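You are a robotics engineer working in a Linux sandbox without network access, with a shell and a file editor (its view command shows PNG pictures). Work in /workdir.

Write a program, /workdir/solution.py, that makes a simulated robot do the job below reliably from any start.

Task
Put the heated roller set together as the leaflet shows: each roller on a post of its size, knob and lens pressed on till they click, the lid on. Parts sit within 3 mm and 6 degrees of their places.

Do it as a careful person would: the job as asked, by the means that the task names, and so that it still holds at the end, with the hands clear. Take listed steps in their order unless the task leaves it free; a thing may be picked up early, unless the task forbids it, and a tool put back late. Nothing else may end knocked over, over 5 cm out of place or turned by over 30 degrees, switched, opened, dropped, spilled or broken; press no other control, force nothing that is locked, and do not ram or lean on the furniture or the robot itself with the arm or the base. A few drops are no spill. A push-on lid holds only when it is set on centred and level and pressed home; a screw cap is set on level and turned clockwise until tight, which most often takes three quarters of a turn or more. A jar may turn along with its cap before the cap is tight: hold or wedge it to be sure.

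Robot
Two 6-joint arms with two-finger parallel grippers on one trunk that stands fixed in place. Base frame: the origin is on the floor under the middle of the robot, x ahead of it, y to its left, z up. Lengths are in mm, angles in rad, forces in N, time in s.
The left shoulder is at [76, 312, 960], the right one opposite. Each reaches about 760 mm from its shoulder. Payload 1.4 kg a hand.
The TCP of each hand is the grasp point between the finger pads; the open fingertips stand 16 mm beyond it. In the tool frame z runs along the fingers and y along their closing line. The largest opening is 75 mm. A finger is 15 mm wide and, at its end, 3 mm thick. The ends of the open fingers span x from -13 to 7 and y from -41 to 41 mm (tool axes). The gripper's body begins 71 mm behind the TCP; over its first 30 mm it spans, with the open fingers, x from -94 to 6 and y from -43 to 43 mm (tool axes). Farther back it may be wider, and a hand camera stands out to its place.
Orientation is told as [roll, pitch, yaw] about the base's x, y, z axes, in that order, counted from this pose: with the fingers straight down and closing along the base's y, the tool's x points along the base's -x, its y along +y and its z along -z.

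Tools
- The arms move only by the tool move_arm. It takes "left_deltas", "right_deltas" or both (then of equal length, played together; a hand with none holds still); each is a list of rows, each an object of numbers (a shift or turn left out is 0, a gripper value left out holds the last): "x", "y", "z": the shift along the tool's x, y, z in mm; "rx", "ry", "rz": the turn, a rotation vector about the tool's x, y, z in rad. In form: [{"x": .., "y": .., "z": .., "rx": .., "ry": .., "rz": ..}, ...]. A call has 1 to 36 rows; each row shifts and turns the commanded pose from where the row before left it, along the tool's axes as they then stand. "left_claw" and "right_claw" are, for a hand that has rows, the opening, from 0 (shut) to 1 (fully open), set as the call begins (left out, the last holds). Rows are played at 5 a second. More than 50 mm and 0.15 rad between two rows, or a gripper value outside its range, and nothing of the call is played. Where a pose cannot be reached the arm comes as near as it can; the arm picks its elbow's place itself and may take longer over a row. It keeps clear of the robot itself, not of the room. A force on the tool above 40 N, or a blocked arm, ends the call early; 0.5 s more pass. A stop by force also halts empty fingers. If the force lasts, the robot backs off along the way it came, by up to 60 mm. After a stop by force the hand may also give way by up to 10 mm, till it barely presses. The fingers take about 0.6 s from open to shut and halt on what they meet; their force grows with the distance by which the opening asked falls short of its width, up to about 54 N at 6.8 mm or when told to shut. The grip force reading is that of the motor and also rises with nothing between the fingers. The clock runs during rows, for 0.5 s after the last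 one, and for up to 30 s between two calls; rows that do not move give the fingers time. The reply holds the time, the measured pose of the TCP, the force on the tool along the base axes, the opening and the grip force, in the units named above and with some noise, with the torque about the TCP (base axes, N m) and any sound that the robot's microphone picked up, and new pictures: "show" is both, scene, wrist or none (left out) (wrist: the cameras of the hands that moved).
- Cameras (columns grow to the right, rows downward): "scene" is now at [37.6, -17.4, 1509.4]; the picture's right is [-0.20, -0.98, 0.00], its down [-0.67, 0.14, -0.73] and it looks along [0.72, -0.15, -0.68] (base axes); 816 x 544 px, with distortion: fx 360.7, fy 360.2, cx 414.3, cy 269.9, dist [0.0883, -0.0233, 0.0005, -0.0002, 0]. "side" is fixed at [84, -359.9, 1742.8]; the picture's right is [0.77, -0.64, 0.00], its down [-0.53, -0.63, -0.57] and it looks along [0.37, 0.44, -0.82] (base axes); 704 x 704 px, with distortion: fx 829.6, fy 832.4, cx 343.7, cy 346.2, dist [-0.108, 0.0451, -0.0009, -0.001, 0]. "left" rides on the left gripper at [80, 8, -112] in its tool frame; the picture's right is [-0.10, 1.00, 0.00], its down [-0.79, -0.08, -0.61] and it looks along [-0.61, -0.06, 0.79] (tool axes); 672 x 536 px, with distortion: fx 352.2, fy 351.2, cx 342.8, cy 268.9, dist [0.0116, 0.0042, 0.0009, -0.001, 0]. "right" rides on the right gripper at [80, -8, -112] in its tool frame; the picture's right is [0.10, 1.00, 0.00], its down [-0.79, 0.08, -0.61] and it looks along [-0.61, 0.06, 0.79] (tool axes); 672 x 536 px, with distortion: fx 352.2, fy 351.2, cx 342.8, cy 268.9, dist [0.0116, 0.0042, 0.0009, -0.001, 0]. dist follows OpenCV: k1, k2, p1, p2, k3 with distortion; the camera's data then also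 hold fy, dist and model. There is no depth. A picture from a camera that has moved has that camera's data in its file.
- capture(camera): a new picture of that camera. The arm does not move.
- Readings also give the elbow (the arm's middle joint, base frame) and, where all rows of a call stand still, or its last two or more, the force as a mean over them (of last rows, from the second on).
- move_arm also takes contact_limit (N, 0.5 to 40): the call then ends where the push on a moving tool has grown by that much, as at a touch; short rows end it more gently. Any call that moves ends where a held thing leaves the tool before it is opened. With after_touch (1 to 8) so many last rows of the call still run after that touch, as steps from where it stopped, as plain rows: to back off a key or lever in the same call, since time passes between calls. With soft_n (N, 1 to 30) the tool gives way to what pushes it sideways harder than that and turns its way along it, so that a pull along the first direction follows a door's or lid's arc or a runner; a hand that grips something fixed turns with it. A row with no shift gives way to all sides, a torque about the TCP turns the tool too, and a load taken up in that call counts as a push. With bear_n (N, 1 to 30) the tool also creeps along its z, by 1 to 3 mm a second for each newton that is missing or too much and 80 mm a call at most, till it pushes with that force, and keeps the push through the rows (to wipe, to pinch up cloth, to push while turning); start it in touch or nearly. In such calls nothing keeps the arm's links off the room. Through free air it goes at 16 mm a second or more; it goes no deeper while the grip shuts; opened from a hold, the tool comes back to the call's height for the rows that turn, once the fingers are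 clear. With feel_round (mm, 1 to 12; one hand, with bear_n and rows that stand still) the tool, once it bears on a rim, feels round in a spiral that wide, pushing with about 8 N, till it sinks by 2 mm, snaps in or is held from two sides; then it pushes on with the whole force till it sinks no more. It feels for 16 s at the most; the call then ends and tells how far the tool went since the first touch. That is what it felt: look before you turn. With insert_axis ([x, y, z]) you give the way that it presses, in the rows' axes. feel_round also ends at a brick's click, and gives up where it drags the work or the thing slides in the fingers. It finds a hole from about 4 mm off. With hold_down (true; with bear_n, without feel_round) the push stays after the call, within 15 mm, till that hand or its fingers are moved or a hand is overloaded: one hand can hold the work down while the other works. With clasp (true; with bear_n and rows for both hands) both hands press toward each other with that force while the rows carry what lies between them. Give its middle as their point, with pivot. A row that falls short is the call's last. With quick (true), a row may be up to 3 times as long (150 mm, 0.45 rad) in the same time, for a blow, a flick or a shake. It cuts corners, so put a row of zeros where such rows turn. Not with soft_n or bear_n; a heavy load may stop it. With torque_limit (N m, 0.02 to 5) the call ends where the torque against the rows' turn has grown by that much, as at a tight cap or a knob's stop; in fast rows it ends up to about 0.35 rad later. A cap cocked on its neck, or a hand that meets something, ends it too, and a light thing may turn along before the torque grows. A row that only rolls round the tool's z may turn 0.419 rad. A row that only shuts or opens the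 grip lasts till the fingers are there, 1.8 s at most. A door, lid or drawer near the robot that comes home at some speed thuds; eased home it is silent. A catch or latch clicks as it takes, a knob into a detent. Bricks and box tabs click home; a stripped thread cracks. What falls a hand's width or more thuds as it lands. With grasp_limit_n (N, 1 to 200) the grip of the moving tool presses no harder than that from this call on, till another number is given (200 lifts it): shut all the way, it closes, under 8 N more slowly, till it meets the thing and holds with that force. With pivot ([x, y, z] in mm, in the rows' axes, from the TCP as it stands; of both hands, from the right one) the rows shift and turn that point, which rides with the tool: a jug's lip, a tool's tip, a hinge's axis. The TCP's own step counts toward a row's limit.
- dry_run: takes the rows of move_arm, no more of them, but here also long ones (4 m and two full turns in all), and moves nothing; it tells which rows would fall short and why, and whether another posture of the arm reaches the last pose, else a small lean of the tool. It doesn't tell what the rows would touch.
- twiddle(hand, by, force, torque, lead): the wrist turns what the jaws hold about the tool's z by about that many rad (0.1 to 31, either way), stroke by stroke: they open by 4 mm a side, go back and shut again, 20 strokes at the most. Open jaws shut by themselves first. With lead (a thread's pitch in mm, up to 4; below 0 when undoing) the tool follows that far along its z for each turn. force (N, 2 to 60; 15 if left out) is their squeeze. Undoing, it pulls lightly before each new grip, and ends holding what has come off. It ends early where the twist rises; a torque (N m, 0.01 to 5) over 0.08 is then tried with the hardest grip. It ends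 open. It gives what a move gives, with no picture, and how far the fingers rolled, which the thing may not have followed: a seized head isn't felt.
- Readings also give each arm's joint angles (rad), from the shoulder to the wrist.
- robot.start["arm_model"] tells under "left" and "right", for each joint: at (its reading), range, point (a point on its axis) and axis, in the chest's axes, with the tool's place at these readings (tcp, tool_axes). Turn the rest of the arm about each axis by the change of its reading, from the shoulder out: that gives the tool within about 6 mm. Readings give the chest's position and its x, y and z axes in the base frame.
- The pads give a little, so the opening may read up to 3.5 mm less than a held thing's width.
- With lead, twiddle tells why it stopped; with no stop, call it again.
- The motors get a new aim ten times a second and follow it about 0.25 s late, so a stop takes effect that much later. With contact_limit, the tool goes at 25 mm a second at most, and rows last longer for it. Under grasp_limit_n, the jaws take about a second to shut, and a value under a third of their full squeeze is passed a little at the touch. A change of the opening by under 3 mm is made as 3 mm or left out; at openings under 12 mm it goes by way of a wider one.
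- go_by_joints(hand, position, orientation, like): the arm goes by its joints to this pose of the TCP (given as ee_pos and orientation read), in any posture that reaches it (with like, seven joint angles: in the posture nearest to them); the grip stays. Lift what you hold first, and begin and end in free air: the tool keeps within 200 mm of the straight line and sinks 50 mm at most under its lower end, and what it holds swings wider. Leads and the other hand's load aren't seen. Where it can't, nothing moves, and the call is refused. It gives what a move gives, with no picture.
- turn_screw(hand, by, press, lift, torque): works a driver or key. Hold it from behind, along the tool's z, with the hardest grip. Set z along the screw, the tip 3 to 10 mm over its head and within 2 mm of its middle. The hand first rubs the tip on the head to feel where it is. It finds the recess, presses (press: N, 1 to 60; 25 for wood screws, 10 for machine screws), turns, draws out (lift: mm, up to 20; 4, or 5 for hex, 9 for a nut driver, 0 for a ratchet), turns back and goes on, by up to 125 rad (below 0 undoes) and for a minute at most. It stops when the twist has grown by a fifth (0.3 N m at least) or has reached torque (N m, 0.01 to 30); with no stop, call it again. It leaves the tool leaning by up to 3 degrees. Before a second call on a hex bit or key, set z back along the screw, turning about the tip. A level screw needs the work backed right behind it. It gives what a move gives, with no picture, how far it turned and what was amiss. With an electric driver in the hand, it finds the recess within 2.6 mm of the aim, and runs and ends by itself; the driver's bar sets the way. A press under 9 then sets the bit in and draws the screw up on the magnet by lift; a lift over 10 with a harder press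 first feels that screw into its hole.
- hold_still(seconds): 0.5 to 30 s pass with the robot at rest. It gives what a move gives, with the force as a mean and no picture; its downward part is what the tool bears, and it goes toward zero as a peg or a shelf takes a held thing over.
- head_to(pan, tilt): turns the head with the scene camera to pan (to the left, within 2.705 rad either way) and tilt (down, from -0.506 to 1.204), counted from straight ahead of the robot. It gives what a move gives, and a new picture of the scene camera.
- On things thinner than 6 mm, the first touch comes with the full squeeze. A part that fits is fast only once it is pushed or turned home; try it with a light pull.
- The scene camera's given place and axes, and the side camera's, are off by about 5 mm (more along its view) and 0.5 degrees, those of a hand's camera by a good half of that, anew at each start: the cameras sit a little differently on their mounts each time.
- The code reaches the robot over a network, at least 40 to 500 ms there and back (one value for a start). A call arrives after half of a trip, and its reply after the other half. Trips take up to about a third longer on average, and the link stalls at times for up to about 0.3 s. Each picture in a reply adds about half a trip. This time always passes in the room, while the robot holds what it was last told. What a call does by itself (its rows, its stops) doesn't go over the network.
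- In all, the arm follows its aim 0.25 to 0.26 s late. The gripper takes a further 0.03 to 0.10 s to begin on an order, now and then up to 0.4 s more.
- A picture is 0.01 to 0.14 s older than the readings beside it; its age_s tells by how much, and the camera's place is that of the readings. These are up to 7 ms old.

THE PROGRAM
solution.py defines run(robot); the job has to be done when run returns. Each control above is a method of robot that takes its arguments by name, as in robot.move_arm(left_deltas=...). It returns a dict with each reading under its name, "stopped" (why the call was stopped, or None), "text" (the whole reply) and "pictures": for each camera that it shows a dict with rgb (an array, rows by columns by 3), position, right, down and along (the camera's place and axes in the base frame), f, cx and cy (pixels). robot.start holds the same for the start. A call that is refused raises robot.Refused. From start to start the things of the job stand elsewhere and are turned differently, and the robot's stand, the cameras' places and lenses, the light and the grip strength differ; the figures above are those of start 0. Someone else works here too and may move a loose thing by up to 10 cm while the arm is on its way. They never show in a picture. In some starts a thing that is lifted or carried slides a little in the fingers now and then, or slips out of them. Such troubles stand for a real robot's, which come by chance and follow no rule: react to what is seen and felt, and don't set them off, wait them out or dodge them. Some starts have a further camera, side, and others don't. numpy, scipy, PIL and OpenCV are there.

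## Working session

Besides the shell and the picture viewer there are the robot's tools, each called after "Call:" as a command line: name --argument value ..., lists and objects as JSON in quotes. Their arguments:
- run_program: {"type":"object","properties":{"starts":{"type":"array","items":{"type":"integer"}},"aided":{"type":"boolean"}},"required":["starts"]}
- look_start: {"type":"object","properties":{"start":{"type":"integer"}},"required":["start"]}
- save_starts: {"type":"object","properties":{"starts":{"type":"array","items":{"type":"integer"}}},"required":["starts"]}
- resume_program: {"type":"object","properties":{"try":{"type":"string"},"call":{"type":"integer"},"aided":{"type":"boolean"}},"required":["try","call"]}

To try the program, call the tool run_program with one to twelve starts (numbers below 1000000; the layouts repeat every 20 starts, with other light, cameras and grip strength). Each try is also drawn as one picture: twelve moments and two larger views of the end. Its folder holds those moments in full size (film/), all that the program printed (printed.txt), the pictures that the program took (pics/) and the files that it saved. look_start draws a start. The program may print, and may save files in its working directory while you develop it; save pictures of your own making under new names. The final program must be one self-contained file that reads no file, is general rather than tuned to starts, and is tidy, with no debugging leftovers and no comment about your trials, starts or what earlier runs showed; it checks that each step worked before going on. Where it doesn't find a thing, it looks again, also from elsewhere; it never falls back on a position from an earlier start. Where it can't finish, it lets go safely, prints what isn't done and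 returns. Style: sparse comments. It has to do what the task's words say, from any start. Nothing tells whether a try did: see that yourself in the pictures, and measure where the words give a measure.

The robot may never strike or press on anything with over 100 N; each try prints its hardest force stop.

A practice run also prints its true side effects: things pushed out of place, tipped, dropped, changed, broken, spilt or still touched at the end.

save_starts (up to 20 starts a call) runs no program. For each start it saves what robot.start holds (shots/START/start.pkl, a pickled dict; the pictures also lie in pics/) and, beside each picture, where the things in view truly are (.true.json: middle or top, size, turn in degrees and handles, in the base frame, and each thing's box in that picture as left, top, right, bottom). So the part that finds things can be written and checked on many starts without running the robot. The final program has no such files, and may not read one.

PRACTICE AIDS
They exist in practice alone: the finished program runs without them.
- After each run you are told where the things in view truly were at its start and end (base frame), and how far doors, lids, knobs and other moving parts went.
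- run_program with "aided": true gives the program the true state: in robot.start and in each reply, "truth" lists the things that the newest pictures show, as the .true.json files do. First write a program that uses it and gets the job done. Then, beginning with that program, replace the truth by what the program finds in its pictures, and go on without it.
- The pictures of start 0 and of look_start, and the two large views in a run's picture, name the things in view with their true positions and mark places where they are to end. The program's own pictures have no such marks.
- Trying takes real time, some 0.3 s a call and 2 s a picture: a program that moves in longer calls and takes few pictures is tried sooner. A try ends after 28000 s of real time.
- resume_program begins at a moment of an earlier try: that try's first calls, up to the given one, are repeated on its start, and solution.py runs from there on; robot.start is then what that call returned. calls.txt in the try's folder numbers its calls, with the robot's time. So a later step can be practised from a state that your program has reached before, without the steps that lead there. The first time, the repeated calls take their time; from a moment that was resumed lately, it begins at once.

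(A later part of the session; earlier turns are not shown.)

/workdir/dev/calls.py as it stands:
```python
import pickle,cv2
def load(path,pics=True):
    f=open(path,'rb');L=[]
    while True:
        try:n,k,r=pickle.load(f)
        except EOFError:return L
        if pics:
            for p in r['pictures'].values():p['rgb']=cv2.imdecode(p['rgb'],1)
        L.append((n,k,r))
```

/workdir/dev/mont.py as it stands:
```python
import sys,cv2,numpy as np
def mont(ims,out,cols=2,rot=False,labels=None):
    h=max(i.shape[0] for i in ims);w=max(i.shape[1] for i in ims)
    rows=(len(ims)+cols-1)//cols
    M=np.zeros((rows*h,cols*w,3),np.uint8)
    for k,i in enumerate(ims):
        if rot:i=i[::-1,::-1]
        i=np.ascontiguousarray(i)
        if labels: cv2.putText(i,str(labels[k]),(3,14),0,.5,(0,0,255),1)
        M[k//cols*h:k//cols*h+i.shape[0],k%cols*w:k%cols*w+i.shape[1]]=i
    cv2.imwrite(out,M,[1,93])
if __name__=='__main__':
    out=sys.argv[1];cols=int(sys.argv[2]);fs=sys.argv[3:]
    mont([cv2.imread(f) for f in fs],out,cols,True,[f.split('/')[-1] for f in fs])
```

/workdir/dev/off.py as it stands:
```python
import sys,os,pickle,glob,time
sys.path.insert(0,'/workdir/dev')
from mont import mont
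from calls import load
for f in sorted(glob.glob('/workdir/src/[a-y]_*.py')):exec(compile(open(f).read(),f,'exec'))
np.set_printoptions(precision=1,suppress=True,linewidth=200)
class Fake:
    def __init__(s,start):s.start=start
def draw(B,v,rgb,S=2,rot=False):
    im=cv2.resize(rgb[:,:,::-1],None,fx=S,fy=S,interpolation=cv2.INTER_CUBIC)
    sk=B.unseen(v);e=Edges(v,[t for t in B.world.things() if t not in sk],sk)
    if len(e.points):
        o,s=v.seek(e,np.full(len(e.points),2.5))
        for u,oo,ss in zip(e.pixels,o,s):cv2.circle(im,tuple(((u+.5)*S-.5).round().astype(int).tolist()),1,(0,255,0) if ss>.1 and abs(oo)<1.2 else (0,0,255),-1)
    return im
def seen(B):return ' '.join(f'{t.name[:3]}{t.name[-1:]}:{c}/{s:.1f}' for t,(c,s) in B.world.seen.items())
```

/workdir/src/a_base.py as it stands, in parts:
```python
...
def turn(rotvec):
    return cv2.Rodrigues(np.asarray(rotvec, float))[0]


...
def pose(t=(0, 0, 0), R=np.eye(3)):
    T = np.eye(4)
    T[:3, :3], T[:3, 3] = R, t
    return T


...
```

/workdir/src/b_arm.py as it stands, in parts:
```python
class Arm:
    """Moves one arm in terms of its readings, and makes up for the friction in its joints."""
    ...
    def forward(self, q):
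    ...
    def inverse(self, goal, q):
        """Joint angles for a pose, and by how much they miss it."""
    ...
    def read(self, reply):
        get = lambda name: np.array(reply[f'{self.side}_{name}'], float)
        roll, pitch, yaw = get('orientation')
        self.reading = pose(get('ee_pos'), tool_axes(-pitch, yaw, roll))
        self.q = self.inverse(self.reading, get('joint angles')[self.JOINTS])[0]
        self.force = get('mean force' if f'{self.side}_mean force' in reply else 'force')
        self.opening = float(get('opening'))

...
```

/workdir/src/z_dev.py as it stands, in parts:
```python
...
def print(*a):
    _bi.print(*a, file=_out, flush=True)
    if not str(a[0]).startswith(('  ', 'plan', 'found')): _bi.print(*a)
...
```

```bash
cd /workdir; cat > dev/q.py <<'E'
import sys,numpy as np
sys.path.insert(0,'/workdir/dev')
from calls import load
np.set_printoptions(precision=1,suppress=True,linewidth=200)
L=load(f'/workdir/runs/{sys.argv[1]}/calls.pkl',False);s=sys.argv[2];name=sys.argv[5] if len(sys.argv)>5 else 'xx'
for i in range(int(sys.argv[3]),int(sys.argv[4])+1):
    n,k,r=L[i];q=np.array(r[s+'_joint angles'])[[0,1,3,4,5,6]];q0=np.array(L[i-1][2][s+'_joint angles'])[[0,1,3,4,5,6]]
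    t=[(x['centre'],x['tilt'],x['foot_top_z']) for x in r.get('truth',[]) if any(w in x['name'] for w in name.split(','))]
    print(i,r['clock'],len(k.get(s+'_deltas',[])),'P' if r['pictures'] else ' ',np.array(r[s+'_ee_pos']),((q-q0)*1000).round().astype(int),r[s+'_opening'],np.array(r.get(s+'_mean force',[0])),r.get('heard',''),'STOP' if r['stopped'] else '',t)
E
python3 dev/q.py 011_start3 left 17 30; python3 dev/q.py 011_start3 left 271 295 lens,heater
```

```text
17 51.0 15   [685.4 232.2 910.4] [   19   631 -1475   840     1    15] 36.2 [-4.6  0.5 -0.9]   []
18 51.9 1 P [685.3 232.2 910.4] [ 2  0 -2  1  0  0] 36.2 [-5.2  0.5 -1.2]   []
19 54.4 5   [683.7 230.4 889.4] [  2   0  77 -62   0   0] 36.2 [ 0.7 -0.1  0.6]   []
20 55.2 1 P [683.7 230.4 889.3] [0 2 0 0 0 0] 36.2 [-0.1 -0.   0.4]   []
21 57.8 3   [683.1 230.  881.5] [ 0 16 -7  3  0  2] 36.2 [-5.   0.5 -0.8]   []
22 58.6 1 P [683.1 230.  881.6] [0 0 0 0 0 0] 36.2 [-5.4  0.8 -1.4]   []
23 61.2 3   [683.5 229.7 882.2] [ 2 -4  5 -7  0  2] 36.2 [-0.6  0.4  0.2]   []
24 62.0 1 P [683.5 229.7 882.2] [0 2 0 0 0 0] 36.2 [-0.5  0.3 -0.1]   []
25 64.6 3   [684.9 229.9 879.9] [  0  -2  14 -21   4   0] 36.2 [1.5 0.1 0.6]   []
26 65.4 1 P [684.9 229.9 879.8] [0 0 2 0 0 0] 36.2 [1.1 0.4 0.6]   []
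27 68.0 3   [685.  230.2 880.7] [ 0 -1  0  0  2  0] 36.2 [ 2.5 -0.3 -0.7]   []
28 70.9 11   [684.9 232.1 835.3] [  -4   12  155 -173    1    1] 36.2 [-0.9  0.3  4.8]   []
29 72.5 5   [684.2 232.9 834.8] [ 0  0  2  0  2 -1] 36.2 [0. 0. 6.]   []
30 73.3 1 P [684.2 232.9 834.8] [0 0 0 0 0 0] 36.2 [0.5 0.1 6. ]   []
271 591.4 1 P [569.8 235.8 815.6] [ 0  0  0  0  0 -2] 12.0 [-0.6  0.2  0.6]   [([576.0, 234.0, 804.0], 1, [794.0, 814.0]), ([639.0, 160.0, 791.0], 0, [748.0, 834.0])]
272 593.6 3   [567.8 237.3 806.3] [ 0 21 -2 -2  6 -2] 12.0 [-2.9  0.3  2.6]   [([574.0, 235.0, 795.0], 1, [785.0, 805.0]), ([639.0, 160.0, 791.0], 0, [748.0, 834.0])]
273 595.0 4   [568.2 236.4 807. ] [  0 -17  30 -30  -4   2] 12.0 [3.7 0.2 2.1]   [([574.0, 234.0, 795.0], 1, [785.0, 805.0]), ([639.0, 160.0, 791.0], 0, [748.0, 834.0])]
274 596.9 6   [567.5 237.5 805.9] [0 0 3 0 4 0] 12.0 [1.4 0.1 4.3]   [([574.0, 234.0, 795.0], 1, [785.0, 805.0]), ([639.0, 160.0, 791.0], 0, [748.0, 834.0])]
275 597.7 1 P [567.5 237.5 805.9] [ 0  0  0 -1  0  0] 12.0 [1.5 0.5 4.6]   [([574.0, 234.0, 795.0], 1, [785.0, 805.0]), ([639.0, 160.0, 791.0], 0, [748.0, 834.0])]
276 601.9 11   [566.1 239.6 802.3] [-2  1 13 -9  8 -2] 12.0 [ 0.3 -0.2 20.1]   [([574.0, 235.0, 794.0], 1, [784.0, 804.0]), ([639.0, 160.0, 791.0], 0, [748.0, 834.0])]
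277 603.7 6   [563.7 240.1 799.5] [ 0  2  7  0  4 -1] 12.0 [-1.9 -0.2 24.9]   [([574.0, 235.0, 794.0], 1, [784.0, 804.0]), ([639.0, 160.0, 791.0], 0, [748.0, 834.0])]
278 605.4 6   [567.2 239.  804.1] [ 2 -7 -4 -5 -4  1] 12.0 [-1.5 -0.4 29.8]  STOP [([574.0, 235.0, 794.0], 1, [784.0, 804.0]), ([639.0, 160.0, 791.0], 0, [748.0, 834.0])]
279 606.6 3   [567.6 239.8 804.9] [-3 -2  0  0 -3 -3] 12.0 [ 0.3 -0.6  4.9]   [([574.0, 235.0, 794.0], 1, [784.0, 804.0]), ([639.0, 160.0, 791.0], 0, [748.0, 834.0])]
280 608.6 6   [567.6 239.5 804.5] [0 0 0 0 2 0] 35.0 [-1.2 -0.1  1.2] snap  [([574.0, 235.0, 794.0], 0, [784.0, 803.0]), ([639.0, 160.0, 791.0], 0, [748.0, 834.0])]
281 610.7 7   [561.5 240.1 831.2] [  0 -12 -85 138  -2   2] 35.0 [ 0.2 -0.1 -2. ]   [([574.0, 235.0, 794.0], 0, [784.0, 803.0]), ([639.0, 160.0, 791.0], 0, [748.0, 834.0])]
282 611.5 1 P [561.6 240.1 831.4] [ 0  0 -2  0  0  0] 35.0 [-0.3 -0.1 -1.7]   [([574.0, 235.0, 794.0], 0, [784.0, 803.0]), ([639.0, 160.0, 791.0], 0, [748.0, 834.0])]
283 617.8 5   [565.2 239.9 836.9] [  3   4 -32  19  12   0] 35.0 [-0.8  0.3  1.1]   [([574.0, 235.0, 794.0], 0, [784.0, 803.0]), ([639.0, 160.0, 791.0], 0, [748.0, 834.0])]
284 618.6 1 P [564.3 240.  834.4] [0 7 0 0 0 0] 35.0 [-2.7  0.3  0.2]   [([574.0, 235.0, 794.0], 0, [784.0, 803.0]), ([639.0, 160.0, 791.0], 0, [748.0, 834.0])]
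285 620.6 4   [567.8 239.1 826.2] [  0  -6  44 -63  -2   1] 35.0 [ 4.3 -0.1 -0.5]   [([574.0, 235.0, 794.0], 0, [784.0, 803.0]), ([639.0, 160.0, 791.0], 0, [748.0, 834.0])]
286 621.4 1 P [567.8 239.1 826.3] [0 0 0 0 0 0] 35.0 [ 4.3 -0.5  0. ]   [([574.0, 235.0, 794.0], 0, [784.0, 803.0]), ([639.0, 160.0, 791.0], 0, [748.0, 834.0])]
287 623.8 5   [566.3 238.8 800.1] [  2  32  47 -70   2   6] 35.0 [0.3 0.5 1.1]   [([574.0, 235.0, 794.0], 0, [784.0, 803.0]), ([639.0, 160.0, 791.0], 0, [748.0, 834.0])]
288 624.6 1 P [566.3 238.8 800. ] [ 0  0  0 -2  0  0] 35.0 [0.  0.5 1.1]   [([574.0, 235.0, 794.0], 0, [784.0, 803.0]), ([639.0, 160.0, 791.0], 0, [748.0, 834.0])]
289 626.4 3   [566.7 238.  801.1] [ 0 -4  2  0 -2  5] 35.0 [ 1.4  0.3 -0.9]   [([574.0, 235.0, 794.0], 0, [784.0, 803.0]), ([639.0, 160.0, 791.0], 0, [748.0, 834.0])]
290 627.2 1 P [566.7 237.9 801.2] [ 0  0 -2  0  0  0] 35.0 [ 2.1  0.1 -1. ]   [([574.0, 235.0, 794.0], 0, [784.0, 803.0]), ([639.0, 160.0, 791.0], 0, [748.0, 834.0])]
291 628.9 3   [566.2 236.4 801.6] [5 0 0 4 4 0] 35.0 [ 0.7  0.2 -1.1]   [([574.0, 235.0, 794.0], 0, [784.0, 803.0]), ([639.0, 160.0, 791.0], 0, [748.0, 834.0])]
292 629.9 1 P [565.8 236.4 801.8] [ 0 -1  0  2  0  0] 35.0 [ 0.6  0.  -1.4]   [([574.0, 235.0, 794.0], 0, [784.0, 803.0]), ([639.0, 160.0, 791.0], 0, [748.0, 834.0])]
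293 632.5 6   [567.2 236.5 806.3] [ 0 -9  0  0  1  0] 12.4 [ 2.3  0.  -0.1] pop  [([574.0, 234.0, 794.0], 0, [784.0, 804.0]), ([639.0, 160.0, 791.0], 0, [748.0, 834.0])]
294 634.1 5   [561.6 233.2 811.4] [  5   0 -21  47  -5   3] 12.2 [-0.9 -0.8 -8.2] snap  [([568.0, 229.0, 798.0], 2, [788.0, 808.0]), ([636.0, 157.0, 793.0], 1, [748.0, 838.0])]
295 634.9 1 P [561.6 233.2 811.5] [0 0 0 1 0 0] 12.0 [-0.5 -0.6 -8.2]   [([568.0, 229.0, 798.0], 2, [788.0, 808.0]), ([636.0, 157.0, 793.0], 1, [748.0, 838.0])]
```

```bash
cd /workdir; awk '/plan lens left/{p=1} p' runs/011_start0/log.txt | grep look | head -42 | cut -c1-200; cat > dev/z.py <<'E'
import sys,cv2,pickle,numpy as np
sys.path.insert(0,'/workdir/dev')
from mont import mont
from calls import load
# zoomed crops raw|overlay: run n n n ; window round the fingertips
d=sys.argv[1];L=load(f'/workdir/runs/{d}/calls.pkl',False);ims=[];lab=[]
for n in sys.argv[2:]:
    n=int(n);p=list(L[n][2]['pictures'].values())[0];raw=cv2.imdecode(p['rgb'],1)[:,:,::-1]
    o=cv2.imread(f'/workdir/runs/{d}/o{n:03d}.jpg')
    x0,x1,y0,y1=250,440,150,330
    ims+=[cv2.resize(raw[y0:y1,x0:x1],None,fx=2,fy=2,interpolation=cv2.INTER_CUBIC),cv2.resize(o[y0*3//2:y1*3//2,x0*3//2:x1*3//2],None,fx=4/3,fy=4/3)];lab+=[n,n]
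mont(ims,'/workdir/v/a.jpg',4,True,lab)
E
python3 dev/z.py 011_start3 208 226 229 233 265 275
```

```text
    look #241 l [-3.1  7.1  2. ] [-0.2 -4.   0.9] len:38/1.0
    look #243 l [-3.   3.1 -0.5] [-1.  -4.9  2.4] len:37/0.8
    look #245 l [-4.5  3.8 -1.4] [-0.7 -4.5  2.2] len:23/0.8
    look #247 l [-4.5  3.8 -1.4] [-0.7 -4.5  2.2] 
    look #250 l [-4.8  4.  -2.1] [-0.8 -4.8  2.8] hea:6/0.0
    look #252 l [-11.8   3.1  -0.6] [-1.2 -3.5  3. ] hea:4/0.0 len:36/0.8
    look #254 l [-12.4   4.3  -1.1] [-0.9 -3.6  2.9] len:28/0.9
    look #256 l [-12.8   4.3  -1.6] [-0.9 -3.5  2.9] len:9/0.1
    look #258 l [-11.8   4.3  -1. ] [-0.9 -3.4  2.9] len:10/1.0
    look #260 l [-11.6   4.4  -0.7] [-0.9 -3.4  2.9] 
    look #263 l [-11.5   4.3  -0.5] [-0.9 -3.3  2.8] 
    look #265 l [-16.7   3.7   0.3] [-1.1 -2.9  2.8] len:36/0.7
    look #267 l [-17.4   4.8  -0. ] [-0.8 -3.   2.7] len:33/1.0
    look #269 l [-19.3   7.5  -0.8] [-0.9 -4.   2.7] len:22/1.0
    look #271 l [-19.4   7.6  -0.7] [-0.9 -4.   2.7] len:8/1.0
    look #274 l [-19.4   7.6  -0.6] [-0.9 -4.   2.7] len:7/1.0 | err [11.3 -7.   0.9] tilt 1/0.8
    look #276 l [-19.4   7.6  -0.5] [-0.9 -4.1  2.7] hea:57/0.1 len:7/0.7 lid:1/0.0 | err [15.3  1.9 -2.1] tilt 1/0.6
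    look #278 l [-8.8  8.4 -4. ] [-0.9 -3.5  2.8] hea:13/1.0 len:7/0.7 | err [-2.   0.1 -0.8] tilt 1/0.2
    look #280 l [-8.2  8.9 -5.7] [-0.5 -3.5  2.7] hea:22/1.0 len:7/0.4 | err [-3.1  0.1  0.5] tilt 3/1.8
    look #282 l [-8.7  8.5 -4.9] [-0.4 -3.1  2.6] hea:26/1.0 len:7/0.6 | err [-2.2  0.1  0.3] tilt 4/2.8
    look #284 l [-8.9  8.7 -4.9] [-0.3 -2.8  2.6] hea:27/1.0 len:7/1.0 | err [-2.3  0.7  0.9] tilt 4/2.6
    look #286 l [-9.   8.5 -4.8] [-0.2 -2.6  2.5] hea:29/1.0 len:7/0.7 | err [-2.1  0.9  0.8] tilt 4/2.6
    look #290 l [-9.1  8.2 -5.6] [-0.1 -2.5  2.5] hea:15/1.0 | err [-1.5  0.4  0.7] tilt 2/0.1
    look #295 l [-10.5   8.3  -3.1] [ 0.9 -1.   1.9] hea:46/0.9 len:23/1.0 lid:6/0.8
    look #297 l [-6.4 11.7  2.2] [ 0.5 -1.3  1.5] kno:63/0.9 lid:65/1.0
    look #299 l [-6.7 10.2  2. ] [ 0.3 -1.2  1.5] kno:64/0.8 lid:50/1.0
    look #301 l [-7.2  9.6  1.8] [ 0.2 -1.1  1.6] kno:31/1.0 lid:40/1.0
    look #303 l [-7.3  9.5  1.7] [ 0.2 -1.1  1.6] kno:29/1.0 lid:35/1.0
    look #305 l [-7.2  9.1  1.3] [ 0.1 -1.   1.7] kno:23/1.0 lid:20/1.0
    look #308 l [-5.5  8.6  2. ] [ 0.2 -0.8  1.7] kno:22/0.1 lid:68/0.6 | err [ 3.8 -3.6 -0.3] tilt 1/0.7
    look #310 l [-6.5  7.  -2.7] [ 0.2 -0.8  1.4] hea:19/0.7 lar:14/1.0 lar:24/0.6 med:48/0.9 sma:10/1.0 sma:41/0.8 pin:5/0.2 kno:22/0.7 lid:83/0.9 | err [-0.   1.5  0.5] tilt 1/0.9
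    look #312 l [-7.4  9.1 -4. ] [-0.1 -0.9  1.3] hea:12/0.5 lar:11/1.0 med:23/1.0 sma:9/1.0 kno:22/0.9 lid:55/1.0 | err [-0.4  0.5 -0.1] tilt 1/0.7
    look #314 l [-7.2  9.2 -4.2] [-0.2 -0.9  1.2] hea:17/0.5 lar:13/1.0 med:24/1.0 sma:17/1.0 kno:22/1.0 lid:58/1.0 | err [-0.2  0.6  0. ] tilt 1/1.2
    look #318 l [-7.7  9.2 -4.6] [-0.1 -1.   1.1] kno:22/1.0 lid:54/1.0 | err [-0.7  0.9  0.6] tilt 2/1.2
    look #325 l [-6.3  8.6 -4.2] [ 0.1 -0.8  1.1] lar:10/1.0 lar:20/0.8 med:36/1.0 sma:3/1.0 sma:32/0.9 pin:2/0.5 kno:41/0.6 lid:62/1.0
    look #327 l [-5.   8.9 -4.9] [ 0.2 -1.2  0.7] hea:13/0.8 lar:22/0.8 med:24/0.9 kno:26/1.0 lid:1/1.0
    look #329 l [-4.3  9.2 -4.2] [ 0.1 -1.4  0.7] hea:7/0.6 lar:23/0.9 med:29/0.9 sma:13/1.0 kno:34/1.0 lid:8/0.9
    look #331 l [-5.   9.5 -5.1] [ 0.  -1.4  0.8] lar:2/1.0
    look #334 l [-5.   7.  -4.2] [ 0.3 -1.2  0.7] hea:19/1.0 len:14/1.0
    look #337 r [-8.   4.1 -6.3] [-0.5 -3.7  1.3] hea:36/0.3 lar:30/0.4 lar:50/0.7 med:37/0.7 med:51/0.8 sma:39/0.7 sma:51/0.8 pin:18/0.7 len:12/0.9 lid:135/0.9
    look #340 l [-5.3  6.2 -3.9] [ 0.2 -1.2  0.6] 
    look #343 r [-9.5 -3.7 -7.5] [ 1.4 -3.4  0.3] hea:35/0.5 lar:3/0.3 lar:18/0.9 med:29/0.7 med:37/0.7 sma:53/0.5 pin:13/0.5 len:13/0.7 lid:134/0.7
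```

View /workdir/v/a.jpg

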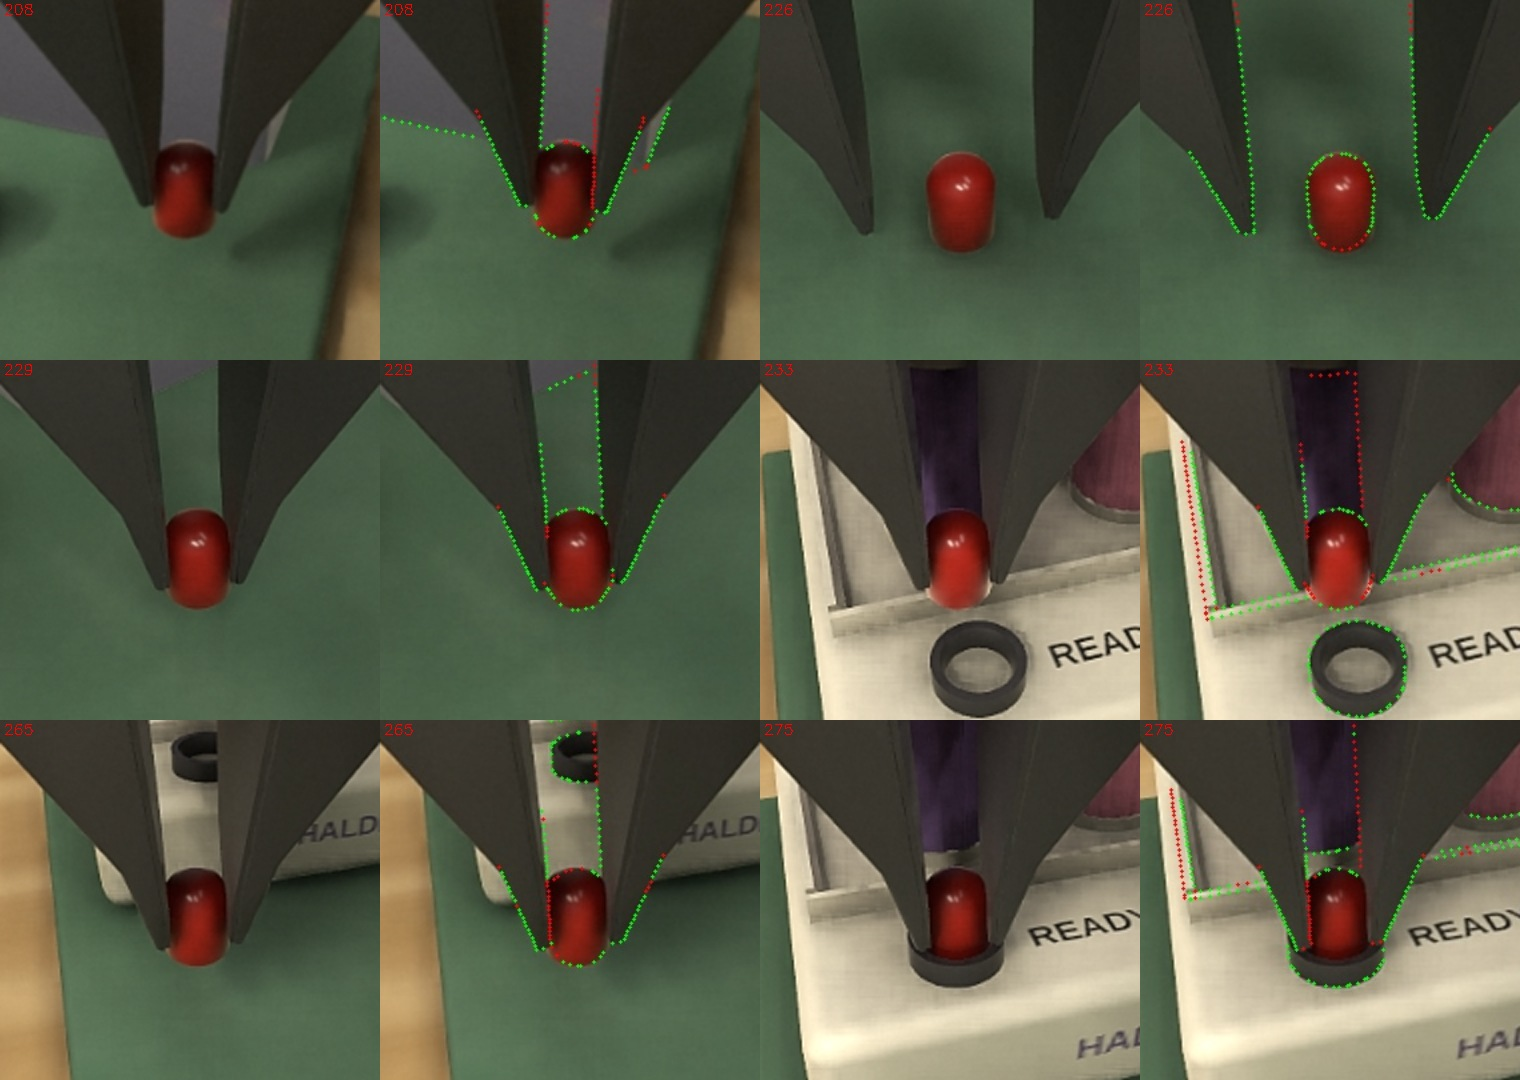

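```bash
cd /workdir; cat > dev/q2.py <<'E'
from off import *
L=load(f'/workdir/runs/{sys.argv[1]}/calls.pkl',False);s=sys.argv[2]
A=Arm(Fake(L[0][2]),s);C=A.command;qc0=A.q;q0=A.q
for i,(n,k,r) in enumerate(L[:int(sys.argv[4])+1]):
    rows=k.get(s+'_deltas',[])
    for d in rows:C=C@pose([d.get(a,0) for a in 'xyz'],turn([d.get(a,0) for a in ('rx','ry','rz')]))
    A.read(r)
    if r['stopped']:C=A.reading
    qc=A.inverse(C,A.q)[0]
    f=lambda v:' '.join('%5d'%round(x*1000) for x in v)
    if i>=int(sys.argv[3]):print('%3d %2d'%(i,len(rows)),'P' if r['pictures'] else ' ','dc',f(qc-qc0),'| dq',f(A.q-q0),'| lead',f(qc-A.q),'|',A.reading[:3,3])
    qc0,q0=qc,A.q
E
python3 dev/q2.py 011_start3 left 16 29;python3 dev/q2.py 011_start3 left 113 132; python3 dev/q2.py 011_start3 left 168 175;  python3 dev/q2.py 011_start3 left 232 247
```

```text
 16  1 P dc     0     0     0     0     0     0 | dq     0     0     0     0     0     0 | lead     3   -20   -22    12    -7     5 | [502.7 256.  824.5]
 17 15   dc    23   683 -1476   838     1    18 | dq    20   633 -1476   840     3    17 | lead     6    30   -22    10    -9     6 | [685.4 232.2 910.4]
 18  1 P dc     0     0     0     0     0     0 | dq     0    -1     2    -1     0     0 | lead     6    31   -24    11    -9     6 | [685.3 232.2 910.4]
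 19  5   dc     3    -3   100   -89     1     2 | dq     3     1    75   -62     0     0 | lead     6    27     1   -16    -8     8 | [683.7 230.4 889.4]
 20  1 P dc     0     0     0     0     0     0 | dq     0     0     0     0     0     0 | lead     6    27     1   -16    -8     8 | [683.7 230.4 889.3]
 21  3   dc     0     0     0    -6     0     0 | dq     0    18   -11     7    -1    -1 | lead     6     9    12   -29    -7     9 | [683.1 230.  881.5]
 22  1 P dc     0     0     0     0     0     0 | dq     0     0     0     0     0     0 | lead     6     9    12   -29    -7     9 | [683.1 230.  881.6]
 23  3   dc     0     0     0    -4     0     0 | dq     0    -6    11   -11     0     2 | lead     6    14     2   -23    -7     7 | [683.5 229.7 882.2]
 24  1 P dc     0     0     0     0     0     0 | dq     0     0     0     0     0     0 | lead     6    14     2   -23    -7     7 | [683.5 229.7 882.2]
 25  3   dc     0     0     0    -8    23     0 | dq     0    -1    15   -21     2     0 | lead     6    16   -13   -10    14     7 | [684.9 229.9 879.9]
 26  1 P dc     0     0     0     0     0     0 | dq     0     0     0     0     0     0 | lead     6    16   -14   -10    14     7 | [684.9 229.9 879.8]
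 27  3   dc     0   -42     0     0     3     0 | dq     0    -3     3    -2     2     0 | lead     5   -23   -16    -8    15     7 | [685.  230.2 880.7]
 28 11   dc   -10    65   196  -207   -27    -2 | dq    -3    17   150  -170     2     2 | lead    -2    25    29   -45   -13     3 | [684.9 232.1 835.3]
 29  5   dc     3    14   -14    84    22    -5 | dq    -1    -3     7    -3     2    -1 | lead     2    43     8    42     7    -1 | [684.2 232.9 834.8]
113 18   dc  -366   272  -760   537   194   148 | dq  -365   213  -746   532   179   144 | lead    -6    24   -19     9     7     6 | [684.1 144.3 907.6]
114  1 P dc     0     0     0     0     0     0 | dq     0     0     0     0     2     2 | lead    -6    24   -19     9     5     5 | [684.1 144.3 907.6]
115  5   dc    13    56   -43     1     8   -23 | dq     5    62   -57    10     8    -8 | lead     2    17    -4     0     5   -10 | [689.5 141.1 890.2]
116  1 P dc     0     0     0     0     0     0 | dq     0     0     0     0     0     0 | lead     2    16    -4     0     5   -11 | [689.5 141.  890.2]
117  3   dc     0     0     0     0   -39     0 | dq     0     0    -2     3   -15     0 | lead     2    16    -2    -3   -18   -11 | [688.8 138.6 890.5]
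118  1 P dc     0     0     0     0     0     0 | dq     0     0     0     0    -2    -1 | lead     2    16    -2    -3   -17   -10 | [688.8 138.4 890.5]
119  3   dc     0     0     0     0    -7     0 | dq     0    -1     1    -1   -15     0 | lead     2    17    -3    -2    -9   -10 | [688.1 135.9 890.5]
120  1 P dc     0     0     0     0     0     0 | dq     0     0     0     0     0     0 | lead     2    17    -3    -2    -9   -10 | [688.1 135.9 890.5]
121  3   dc     0     0     0    13    25     0 | dq     0     0    -1     1     1    -2 | lead     2    16    -2    10    15    -8 | [688.2 136.4 890.5]
122  1 P dc     0     0     0     0     0     0 | dq     0     0     0     0     0     0 | lead     2    16    -2    10    15    -8 | [688.2 136.4 890.4]
123  3   dc     0     0     0     3     4     0 | dq     1     1    -1    12    15     2 | lead     0    15    -1     1     4   -10 | [686.5 138.3 888.2]
124  1 P dc     0     0     0     0     0     0 | dq     0     1    -3     7     0     0 | lead     0    14     2    -6     4   -10 | [685.7 138.4 887.7]
125  3   dc     0     0     0   -28     0     0 | dq     0    -1     2    -4    -2    -1 | lead     1    14     0   -30     6    -9 | [686.2 138.2 888. ]
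126  1 P dc     0     0     0     0     0     0 | dq     0    -2     4    -5     0     0 | lead     1    16    -4   -26     5    -9 | [686.3 138.2 888. ]
127  3   dc     0     0     0   -11     0     0 | dq     0     1    -3   -18     1     1 | lead     1    15    -1   -19     4   -10 | [690.1 137.3 891.2]
128  1 P dc     0     0     0     0     0     0 | dq     0     0     0     0     0     0 | lead     0    15    -1   -19     4   -11 | [690.1 137.2 891.1]
129  3   dc     0     0     0    33     0     0 | dq     1     0     0     9     0    -1 | lead     0    14    -1     6     4   -10 | [688.5 137.2 889.8]
130  1 P dc     0     0     0     0     0     0 | dq     0     0     0     0    -1    -1 | lead     0    14    -1     6     5    -9 | [688.5 137.2 889.7]
131  3   dc     0    21     0   -35     4     0 | dq    -1    15    -2    -9    -1    -1 | lead     1    20     1   -20     9    -9 | [689.6 137.3 882.4]
132 11   dc     6    30   182  -210    15     0 | dq     5    24   153  -188    15     1 | lead     2    26    30   -42     9    -9 | [687.  137.4 834.3]
168  5   dc   -18   -51    92  -106   -15    23 | dq   -12    -6   108  -116   -16     1 | lead    -5   -47    41   -31    -9     8 | [ 505.9 -188.9  821.3]
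169  1 P dc     0     0     0     0     0     0 | dq     0     1    -4     4    -1     4 | lead    -5   -48    45   -35    -8     4 | [ 505.8 -189.   821.4]
170  7   dc     7    94    32   -83    22     0 | dq     2    32    37   -89     6     2 | lead    -1    14    40   -29     8     1 | [ 507.  -191.4  800. ]
171  1 P dc     0     0     0     0     0     0 | dq     0     2    -4     4     0     0 | lead    -1    13    44   -34     8     1 | [ 507.  -191.4  799.8]
172  4   dc     1     9    -2    -2     5    -1 | dq     0    15    -1    -1     1    -1 | lead    -1     6    43   -35    12     1 | [ 505.3 -189.9  790.3]
173  1 P dc     0     0     0     0     0     0 | dq     0     0     0     0     0     0 | lead    -1     6    43   -35    12     1 | [ 505.3 -189.9  790.2]
174  3   dc     2   -51    -4    -1     6     0 | dq     1    -6     6    -9    11     0 | lead     0   -39    32   -27     7     1 | [ 506.9 -190.   792.9]
175  1 P dc     0     0     0     0     0     0 | dq     0     0    -1     1     0     0 | lead     0   -39    33   -28     7     1 | [ 506.9 -190.1  793.1]
232  5   dc    13   157  -163    74     7   -23 | dq     7    87  -133    57     5   -11 | lead     3    35     7   -16     7   -13 | [580.6 238.2 823.6]
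233  1 P dc     0     0     0     0     0     0 | dq     0    -2     4    -2     0     0 | lead     3    37     3   -13     7   -13 | [580.5 238.2 823.5]
234  3   dc     0     0     0    17   -37     0 | dq     2    30   -35    34   -11    -2 | lead     1     7    38   -30   -19   -11 | [575.6 236.1 817.3]
235  1 P dc     0     0     0     0     0     0 | dq     0     0     0     0     0     0 | lead     1     7    38   -30   -19   -11 | [575.6 236.1 817.3]
236  3   dc     0     0     0    -8    -4     0 | dq     0    -4     7    -5    -2     0 | lead     2    11    31   -32   -21   -11 | [575.8 235.8 817.3]
237  1 P dc     0     0     0     0     0     0 | dq     0     0     0     0     0     0 | lead     2    11    31   -32   -21   -11 | [575.8 235.8 817.3]
238  3   dc     0     0     0    -8    -3     0 | dq     0    -3     7    -3     0     0 | lead     1    13    25   -36   -25   -11 | [575.4 235.7 816.9]
239  1 P dc     0     0     0     0     0     0 | dq     0     0     0     0     0     0 | lead     1    13    25   -36   -25   -11 | [575.4 235.7 816.9]
240  3   dc     0     0     0    -7    -1     0 | dq     0     1     0     1    -1    -1 | lead     2    12    25   -44   -25   -10 | [575.  235.8 816.4]
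241  1 P dc     0     0     0     0     0     0 | dq     0     0     1     0     0     0 | lead     2    12    24   -44   -25   -10 | [575.  235.8 816.3]
242  3   dc     0     0     0    -1    -3     0 | dq     0    -7    14    -9     0     0 | lead     2    19    10   -36   -28   -10 | [575.  235.8 816.3]
243  1 P dc     0     0     0     0     0     0 | dq     0     0     0     0     0     0 | lead     2    19    10   -36   -28   -10 | [575.  235.8 816.3]
244  3   dc     0     0     0    -9    -2     0 | dq     0     1     0     1     0     0 | lead     2    18    10   -45   -30   -10 | [574.6 235.8 815.7]
245  1 P dc     0     0     0     0     0     0 | dq     0     0     0     0     0     0 | lead     2    18    10   -45   -30   -10 | [574.6 235.8 815.7]
246  3   dc     0     0     0    -1    -2     0 | dq     0     1    -3     1     0     0 | lead     1    16    13   -48   -32   -10 | [574.7 235.7 815.6]
247  1 P dc     0     0     0     0     0     0 | dq     0     0     0     0     0     0 | lead     1    16    13   -48   -32   -10 | [574.7 235.7 815.6]
```

```bash
cd /workdir; cat > dev/q3.py <<'E'
from off import *
L=load(f'/workdir/runs/{sys.argv[1]}/calls.pkl',False);s=sys.argv[2]
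A=Arm(Fake(L[0][2]),s);C=A.command;qc0=A.q;q0=A.q;rows_=[]
for i,(n,k,r) in enumerate(L):
    rows=k.get(s+'_deltas',[])
    for d in rows:C=C@pose([d.get(a,0) for a in 'xyz'],turn([d.get(a,0) for a in ('rx','ry','rz')]))
    A.read(r)
    if r['stopped']:C=A.reading
    qc=A.inverse(C,A.q)[0]
    J=A.forward(A.q)[1];tau=-(J[:3].T@A.force/1000+J[3:].T@np.array(r[s+'_ft_torque']));lf=tau/A.STIFFNESS
    f=lambda v:' '.join('%4d'%round(x*1000) for x in v)
    if len(rows)>1 and int(sys.argv[3])<=i<=int(sys.argv[4]):print('%3d %2d'%(i,len(rows)),'bend %.2f'%A.q[2],'dc',f(qc-qc0),'| dq',f(A.q-q0),'| lead',f(qc-A.q),'| F',f(lf),'| d',f((lf-qc+A.q)[1:4]))
    qc0,q0=qc,A.q
E
python3 dev/q3.py 011_start3 left 7 132
```

```text
  8 15 bend 2.07 dc  337  410  353 -1378   16  247 | dq  327  404  329 -1356   -7  235 | lead    8   17   10  -16   14    8 | F    3    4    3    5   -8    5 | d  -13   -7   21
 10  5 bend 2.10 dc    8   70   29 -115  -31    8 | dq   10   67   27 -112   -8    9 | lead    5   19   13  -19   -8    6 | F    3    7    6   12  -11    3 | d  -12   -7   31
 12  7 bend 2.13 dc    0   85   33 -115    1    1 | dq    0   82   38 -120   -2    0 | lead    4   22    8  -15   -5    7 | F    2    7    5    8   -5   -1 | d  -15   -3   23
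 14  6 bend 2.13 dc    0    0    0    0    0    0 | dq    1    2   -1    2    1    1 | lead    4   20    9  -16   -6    6 | F    2    8    3    4   -2    1 | d  -12   -6   21
 15  5 bend 2.11 dc    0 -116  -52  121    0    0 | dq    0  -75  -20   92    1    1 | lead    4  -21  -23   13   -7    5 | F    1  -11   -8  -15   -4    1 | d   10   15  -28
 17 15 bend 0.64 dc   23  683 -1476  838    1   18 | dq   20  633 -1476  840    3   17 | lead    6   30  -22   10   -9    6 | F    0  -10  -15  -72    3    2 | d  -39    8  -82
 19  5 bend 0.71 dc    3   -3  100  -89    1    2 | dq    3    1   75  -62    0    0 | lead    6   27    1  -16   -8    8 | F    0    5    4   13   -2   -2 | d  -22    3   29
 21  3 bend 0.70 dc    0    0    0   -6    0    0 | dq    0   18  -11    7   -1   -1 | lead    6    9   12  -29   -7    9 | F    0  -11  -16  -77   -1    2 | d  -19  -28  -48
 23  3 bend 0.71 dc    0    0    0   -4    0    0 | dq    0   -6   11  -11    0    2 | lead    6   14    2  -23   -7    7 | F    3    1   -1  -10   -9    4 | d  -14   -3   13
 25  3 bend 0.73 dc    0    0    0   -8   23    0 | dq    0   -1   15  -21    2    0 | lead    6   16  -13  -10   14    7 | F    2    6    6   23    0    3 | d  -10   20   33
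 27  3 bend 0.73 dc    0  -42    0    0    3    0 | dq    0   -3    3   -2    2    0 | lead    5  -23  -16   -8   15    7 | F    0   -4    2   26    1   -2 | d   20   19   34
 28 11 bend 0.88 dc  -10   65  196 -207  -27   -2 | dq   -3   17  150 -170    2    2 | lead   -2   25   29  -45  -13    3 | F    2   34   19   23    5   -2 | d    9  -10   69
 29  5 bend 0.89 dc    3   14  -14   84   22   -5 | dq   -1   -3    7   -3    2   -1 | lead    2   43    8   42    7   -1 | F    0   46   29   54    8   -5 | d    3   21   12
 31  8 bend 0.89 dc   -1  -41  -16  -45   -4    1 | dq    1    0   -3    0    1    2 | lead    0    2   -5   -3    1   -2 | F    1   16   10   19    5    1 | d   14   15   22
 32  6 bend 0.89 dc    0    0    0    0    0    0 | dq    0    0    1   -1    0    0 | lead    0    3   -6   -2    1   -2 | F    1    7    9   34   -5    2 | d    4   15   36
 33  7 bend 0.77 dc    0  -50 -128  150    0    0 | dq    0  -18 -113  134   -1   -1 | lead    0  -29  -20   14    2   -2 | F    1  -13   -8  -14   -5    0 | d   17   12  -28
 35 14 bend 1.74 dc  140 -494  994 -242   14  -34 | dq  136 -541  963 -214    9  -30 | lead    5   20    7  -11    8   -5 | F    1    5    3    1    0    2 | d  -15   -4   12
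 37  4 bend 1.79 dc  -11   31   42  -68  -24    0 | dq   -5   28   47  -70   -5   -1 | lead   -2   22    3   -9  -11   -5 | F   -1    4    1   -4    0    0 | d  -18   -1    5
 39  6 bend 1.82 dc   -5   62   37 -100   -5    1 | dq    0   62   34 -101   -1    2 | lead   -6   22    5   -8  -12   -4 | F   -2    7    5    7    4   -3 | d  -15   -1   15
 41  6 bend 1.82 dc    0    0    0    0    0    0 | dq   -1    1   -2    1    0    1 | lead   -5   20    7   -9  -12   -5 | F   -1    9    6    6    3   -3 | d  -11   -1   15
 42  5 bend 1.79 dc    0  -98  -59  104    0    0 | dq   -1  -53  -32   81   -2   -1 | lead   -4  -25  -20   15   -9   -5 | F   -3  -12   -9  -12    4    1 | d   13   11  -27
 44 12 bend 0.75 dc -124  456 -1050  641   -6   30 | dq -125  400 -1034  640  -10   14 | lead   -3   31  -37   16   -6   10 | F   -2  -15  -20  -90    0    6 | d  -46   16 -105
 46  4 bend 0.80 dc   12    1   89  -83   23    2 | dq    5    8   53  -58    5    6 | lead    4   21    7  -15   12    6 | F    2    4    3    6   -2    3 | d  -17   -4   21
 48  3 bend 0.81 dc    0    0    0   -3  -25    0 | dq    0    0    9  -12   -4    5 | lead    4   20   -2   -5   -9    1 | F    4    5    6   18  -10    4 | d  -14    7   23
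 50  3 bend 0.83 dc    0   13    0  -12   -2    0 | dq    0   -1   17  -18    0    0 | lead    4   34  -20    2  -11    1 | F    0    5    4    8   -1    1 | d  -29   24    6
 51 11 bend 0.99 dc    5    9  202 -204   28  -15 | dq    3   10  169 -181    9    0 | lead    5   34   13  -20    7  -14 | F    4   27   16   19   -6   -4 | d   -7    3   39
 52  4 bend 1.00 dc   -5    1   -3   53    0   14 | dq   -1   -2    4   -2    0   -1 | lead    2   36    5   35    8    0 | F    0   33   21   33   -2    2 | d   -2   16   -1
 54  6 bend 1.00 dc   -1  -36  -17  -29   -7    1 | dq    0    0   -3    1    0    0 | lead    1    0   -8    5    0    1 | F   -1   -1   -8  -43    2    3 | d   -1    0  -48
 55  6 bend 1.00 dc    0    0    0    0    0    0 | dq    0   -1    1    0    0    0 | lead    1    0   -9    5    0    1 | F    1    1    2   11    0    2 | d    0   11    6
 56  7 bend 0.88 dc    0  -48 -138  150    0    0 | dq   -1  -23 -116  133   -2    0 | lead    2  -25  -31   21    2    2 | F    1  -10   -5   -4   -2    5 | d   16   25  -25
 58 15 bend 1.84 dc  380 -377 1002 -832   -2  -28 | dq  383 -415  961 -801  -11  -18 | lead   -2   12   11  -11   11   -9 | F    3    4    3    6   -4   -1 | d   -8   -8   17
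 60  5 bend 1.88 dc  -16   45   43  -93  -27   -1 | dq   -8   37   41  -88   -3   -1 | lead  -10   20   13  -17  -13   -9 | F   -3    8    7   16   10   -7 | d  -12   -6   33
 62  6 bend 1.90 dc   -6   77   27 -106   -3    1 | dq   -7   77   24 -102   -4   -2 | lead   -8   20   16  -20  -11   -5 | F   -2    8    6   11    1   -2 | d  -12  -10   32
 64  6 bend 1.91 dc    0    0    0    0    0    0 | dq   -2    0    2   -4   -6   -1 | lead   -5   20   10  -11   -6   -6 | F   -2   13    8   15    5   -3 | d   -7   -2   26
 65  5 bend 1.88 dc    0 -108  -58  110    0    0 | dq    0  -62  -30   87    2    2 | lead   -6  -26  -18   11   -8   -7 | F   -2  -12   -8  -18    3   -5 | d   14    9  -29
 67 16 bend 0.82 dc -276  448 -1074  672  187  176 | dq -279  393 -1063  671  171  162 | lead   -3   28  -29   12    7    7 | F    1  -14  -20  -85    1    9 | d  -42    9  -97
 69  5 bend 0.79 dc   15   46  -22  -38   11  -18 | dq    8   46  -19  -19    8   -2 | lead    5   27  -27  -12   12  -10 | F    2   -8  -15  -72   -2    3 | d  -34   13  -60
 71  3 bend 0.78 dc    0    0    0   28  -41    0 | dq    1    3   -9   11  -17    0 | lead    3   23  -17    5  -12  -10 | F    0  -12  -20  -91   -1    4 | d  -35   -4  -96
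 73  3 bend 0.78 dc    0   24    0  -28    0    0 | dq    0   24    0   -2   -3   -1 | lead    4   23  -16  -21  -10   -9 | F    1  -10  -17  -76   -2   -1 | d  -33   -1  -55
 74 11 bend 0.94 dc    6   24  191 -201   40   -1 | dq    6   15  153 -184   21   -3 | lead    3   32   22  -38    9   -7 | F   -1   22   10    7    6   -3 | d  -10  -11   45
 75  5 bend 0.94 dc   -4    6   -4   79  -11    5 | dq   -1    1    0    1    1    0 | lead    0   37   17   40   -3   -2 | F    1   38   18   17   -2    2 | d    1    1  -23
 77  8 bend 0.93 dc   -1  -38  -24  -44    3    1 | dq    0   -1   -4    0    1    1 | lead   -1    0   -3   -5   -1   -2 | F    3    9    1  -10   -4   -1 | d    9    4   -5
 78  6 bend 0.94 dc    0    0    0    0    0    0 | dq    0   -2    5   -5    0   -1 | lead   -1    2   -7    0   -1   -1 | F   -1   -1   -3  -13    2    2 | d   -3    4  -13
 79  7 bend 0.84 dc    0  -61 -114  138    0    0 | dq    0  -27 -100  122    0    2 | lead   -1  -32  -21   15   -1   -3 | F   -1  -12   -7  -11    2   -3 | d   20   14  -26
 81 14 bend 1.70 dc  170 -443  910 -199 -161 -169 | dq  167 -492  875 -164 -152 -164 | lead    1   15   21  -24  -10   -8 | F    1    6    4    4   -3   -4 | d   -9  -17   28
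 83  4 bend 1.76 dc  -18   25   51  -84  -15    0 | dq   -7   22   55  -87   -7    2 | lead   -9   17   19  -22  -16   -8 | F    2    8    5    7   -6   -3 | d  -10  -14   30
 85  6 bend 1.80 dc   -6   62   41 -105    0    1 | dq   -7   59   48 -111   -5    0 | lead   -8   20   12  -16  -11   -7 | F   -3    5    3    0    8   -4 | d  -15  -10   16
 87  6 bend 1.81 dc    0    0    0    0    0    0 | dq    0    0    2   -3    0    0 | lead   -7   20   11  -14   -8   -6 | F    0    9    5    4    3    0 | d  -10   -7   17
 88  5 bend 1.77 dc    0 -102  -63  107    0    0 | dq   -1  -55  -40   89    0    0 | lead   -6  -27  -12    4   -8   -6 | F   -4   -9   -6   -9    9   -4 | d   18    6  -14
 90 13 bend 0.91 dc -155  350 -859  549  130  195 | dq -157  304 -860  547  114  181 | lead   -4   19  -11    6    7    6 | F    0  -10  -18  -78    1    6 | d  -29   -7  -84
 92  5 bend 0.94 dc   15   25   46  -53   10  -21 | dq    5   18   35  -38    5   -3 | lead    5   25    1   -9   12  -11 | F    2    5    4    6   -1    0 | d  -20    3   15
 94  3 bend 0.94 dc    0    0    0   -7  -43    0 | dq    3    2    3   -7  -15    0 | lead    2   24   -2   -9  -16  -12 | F    3    6    3    1   -9   -7 | d  -17    5   10
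 96  3 bend 0.94 dc    0   13    0  -10    0    0 | dq   -1   13   -2    0   -8   -1 | lead    3   24   -1  -17   -8  -11 | F    3    0   -4  -26   -9    2 | d  -24   -3   -9
 97 11 bend 1.07 dc    7   35  155 -183   40   -2 | dq    6   30  132 -165   22   -7 | lead    4   29   21  -35   10   -6 | F    3   33   18   16   -5   -4 | d    4   -3   51
 98  4 bend 1.07 dc   -5    4   -3   64  -10    2 | dq    1    1   -2    3    3    1 | lead   -2   31   20   25   -3   -4 | F    4   37   19   17   -9    0 | d    5   -1   -9
100  7 bend 1.07 dc    1  -34  -22  -29    1    2 | dq    0   -2   -1   -1    0    1 | lead   -1   -1   -3   -2   -2   -3 | F    1   10    7   11   -2    4 | d   11    9   13
101  6 bend 1.07 dc    0    0    0    0    0    0 | dq    0   -1    1   -1   -2   -2 | lead   -1    0   -4   -2    0   -1 | F   -1    4    6   24    1    2 | d    4   10   26
102  7 bend 0.98 dc    0  -59 -113  142    0    0 | dq    0  -30  -95  126    0    2 | lead    0  -30  -21   15    0   -3 | F    1  -14  -10  -17   -4    0 | d   15   12  -32
104 17 bend 1.61 dc  432 -181  672 -714 -131 -170 | dq  433 -226  633 -682 -119 -161 | lead   -2   16   18  -18  -12  -12 | F    4    9    7   13  -10   -5 | d   -7  -11   32
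106  5 bend 1.66 dc  -19   34   56 -100  -15   22 | dq  -14   32   49  -89  -14    3 | lead   -7   17   25  -27  -13    7 | F   -1   10    7   15    2    4 | d   -8  -18   42
108  7 bend 1.69 dc   -5   69   27  -97    0    1 | dq   -6   66   32 -105   -2    6 | lead   -7   20   20  -19  -11    3 | F   -3    9    6   15    7   -4 | d  -10  -13   34
110  6 bend 1.69 dc    0    0    0    0    0    0 | dq   -1    1    2   -4   -3   -1 | lead   -6   19   17  -14   -8    3 | F   -1   13    5    5    2    1 | d   -6  -13   19
111  6 bend 1.67 dc    0 -105  -50   97    0    0 | dq   -1  -51  -27   78    1    1 | lead   -5  -35   -6    5   -9    3 | F   -2  -11   -6  -11    2   -1 | d   24    0  -15
113 18 bend 0.92 dc -366  272 -760  537  194  148 | dq -365  213 -746  532  179  144 | lead   -6   24  -19    9    7    6 | F   -1   -8  -17  -73    2    9 | d  -32    2  -82
115  5 bend 0.86 dc   13   56  -43    1    8  -23 | dq    5   62  -57   10    8   -8 | lead    2   17   -4    0    5  -10 | F    2  -11  -20  -88   -5   -1 | d  -28  -16  -88
117  3 bend 0.86 dc    0    0    0    0  -39    0 | dq    0    0   -2    3  -15    0 | lead    2   16   -2   -3  -18  -11 | F    1   -9  -16  -72   -3    4 | d  -25  -14  -69
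119  3 bend 0.86 dc    0    0    0    0   -7    0 | dq    0   -1    1   -1  -15    0 | lead    2   17   -3   -2   -9  -10 | F    1  -13  -21  -89   -6    3 | d  -30  -18  -87
121  3 bend 0.86 dc    0    0    0   13   25    0 | dq    0    0   -1    1    1   -2 | lead    2   16   -2   10   15   -8 | F    1   -2   -6  -30   -1   -1 | d  -18   -4  -40
123  3 bend 0.86 dc    0    0    0    3    4    0 | dq    1    1   -1   12   15    2 | lead    0   15   -1    1    4  -10 | F    1   -6  -11  -49    0    2 | d  -21  -10  -50
125  3 bend 0.86 dc    0    0    0  -28    0    0 | dq    0   -1    2   -4   -2   -1 | lead    1   14    0  -30    6   -9 | F    1   -4   -9  -42   -1    2 | d  -18   -9  -12
127  3 bend 0.86 dc    0    0    0  -11    0    0 | dq    0    1   -3  -18    1    1 | lead    1   15   -1  -19    4  -10 | F    1    2   -1  -11    0    2 | d  -13    0    8
129  3 bend 0.86 dc    0    0    0   33    0    0 | dq    1    0    0    9    0   -1 | lead    0   14   -1    6    4  -10 | F    3   -2   -5  -24   -6    4 | d  -17   -5  -30
131  3 bend 0.86 dc    0   21    0  -35    4    0 | dq   -1   15   -2   -9   -1   -1 | lead    1   20    1  -20    9   -9 | F    1    0   -6  -37   -2    1 | d  -20   -8  -17
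132 11 bend 1.01 dc    6   30  182 -210   15    0 | dq    5   24  153 -188   15    1 | lead    2   26   30  -42    9   -9 | F    2   19   10   10   -4    2 | d   -7  -20   52
```

```bash
cd /workdir; python3 - <<'E'
import sys,cv2,numpy as np
sys.path.insert(0,'dev')
from mont import mont
from calls import load
ims=[];lab=[]
for d,ns in (('011_start3',[(173,'r'),(203,'r'),(231,'r'),(233,'r'),(267,'r'),(286,'r')]),('011_start0',[(243,'r'),(280,'r'),(299,'v'),(305,'v'),(312,'v'),(329,'v')])):
    L=load(f'runs/{d}/calls.pkl',False)
    for n,c in ns:
        p=list(L[n][2]['pictures'].values())[0];raw=cv2.imdecode(p['rgb'],1)
        if c=='r':
            f=raw.astype(float);m=cv2.GaussianBlur(f[...,0]-f[...,1]-abs(f[...,1]-f[...,2])*2,(0,0),4);y,x=np.unravel_index(m.argmax(),m.shape);h=32
        else:x,y,h=343,{299:190,305:245,312:230,329:200}[n],64
        cr=raw[max(0,y-h):y+h,max(0,x-h):x+h,::-1]
        cr=(255*(cr/255)**.6).astype('u1') if c=='v' else cr
        ims.append(cv2.resize(cr,(380,380),interpolation=cv2.INTER_CUBIC));lab.append(n)
mont(ims,'v/a.jpg',4,True,lab)
E
```

```text
(no output)
```

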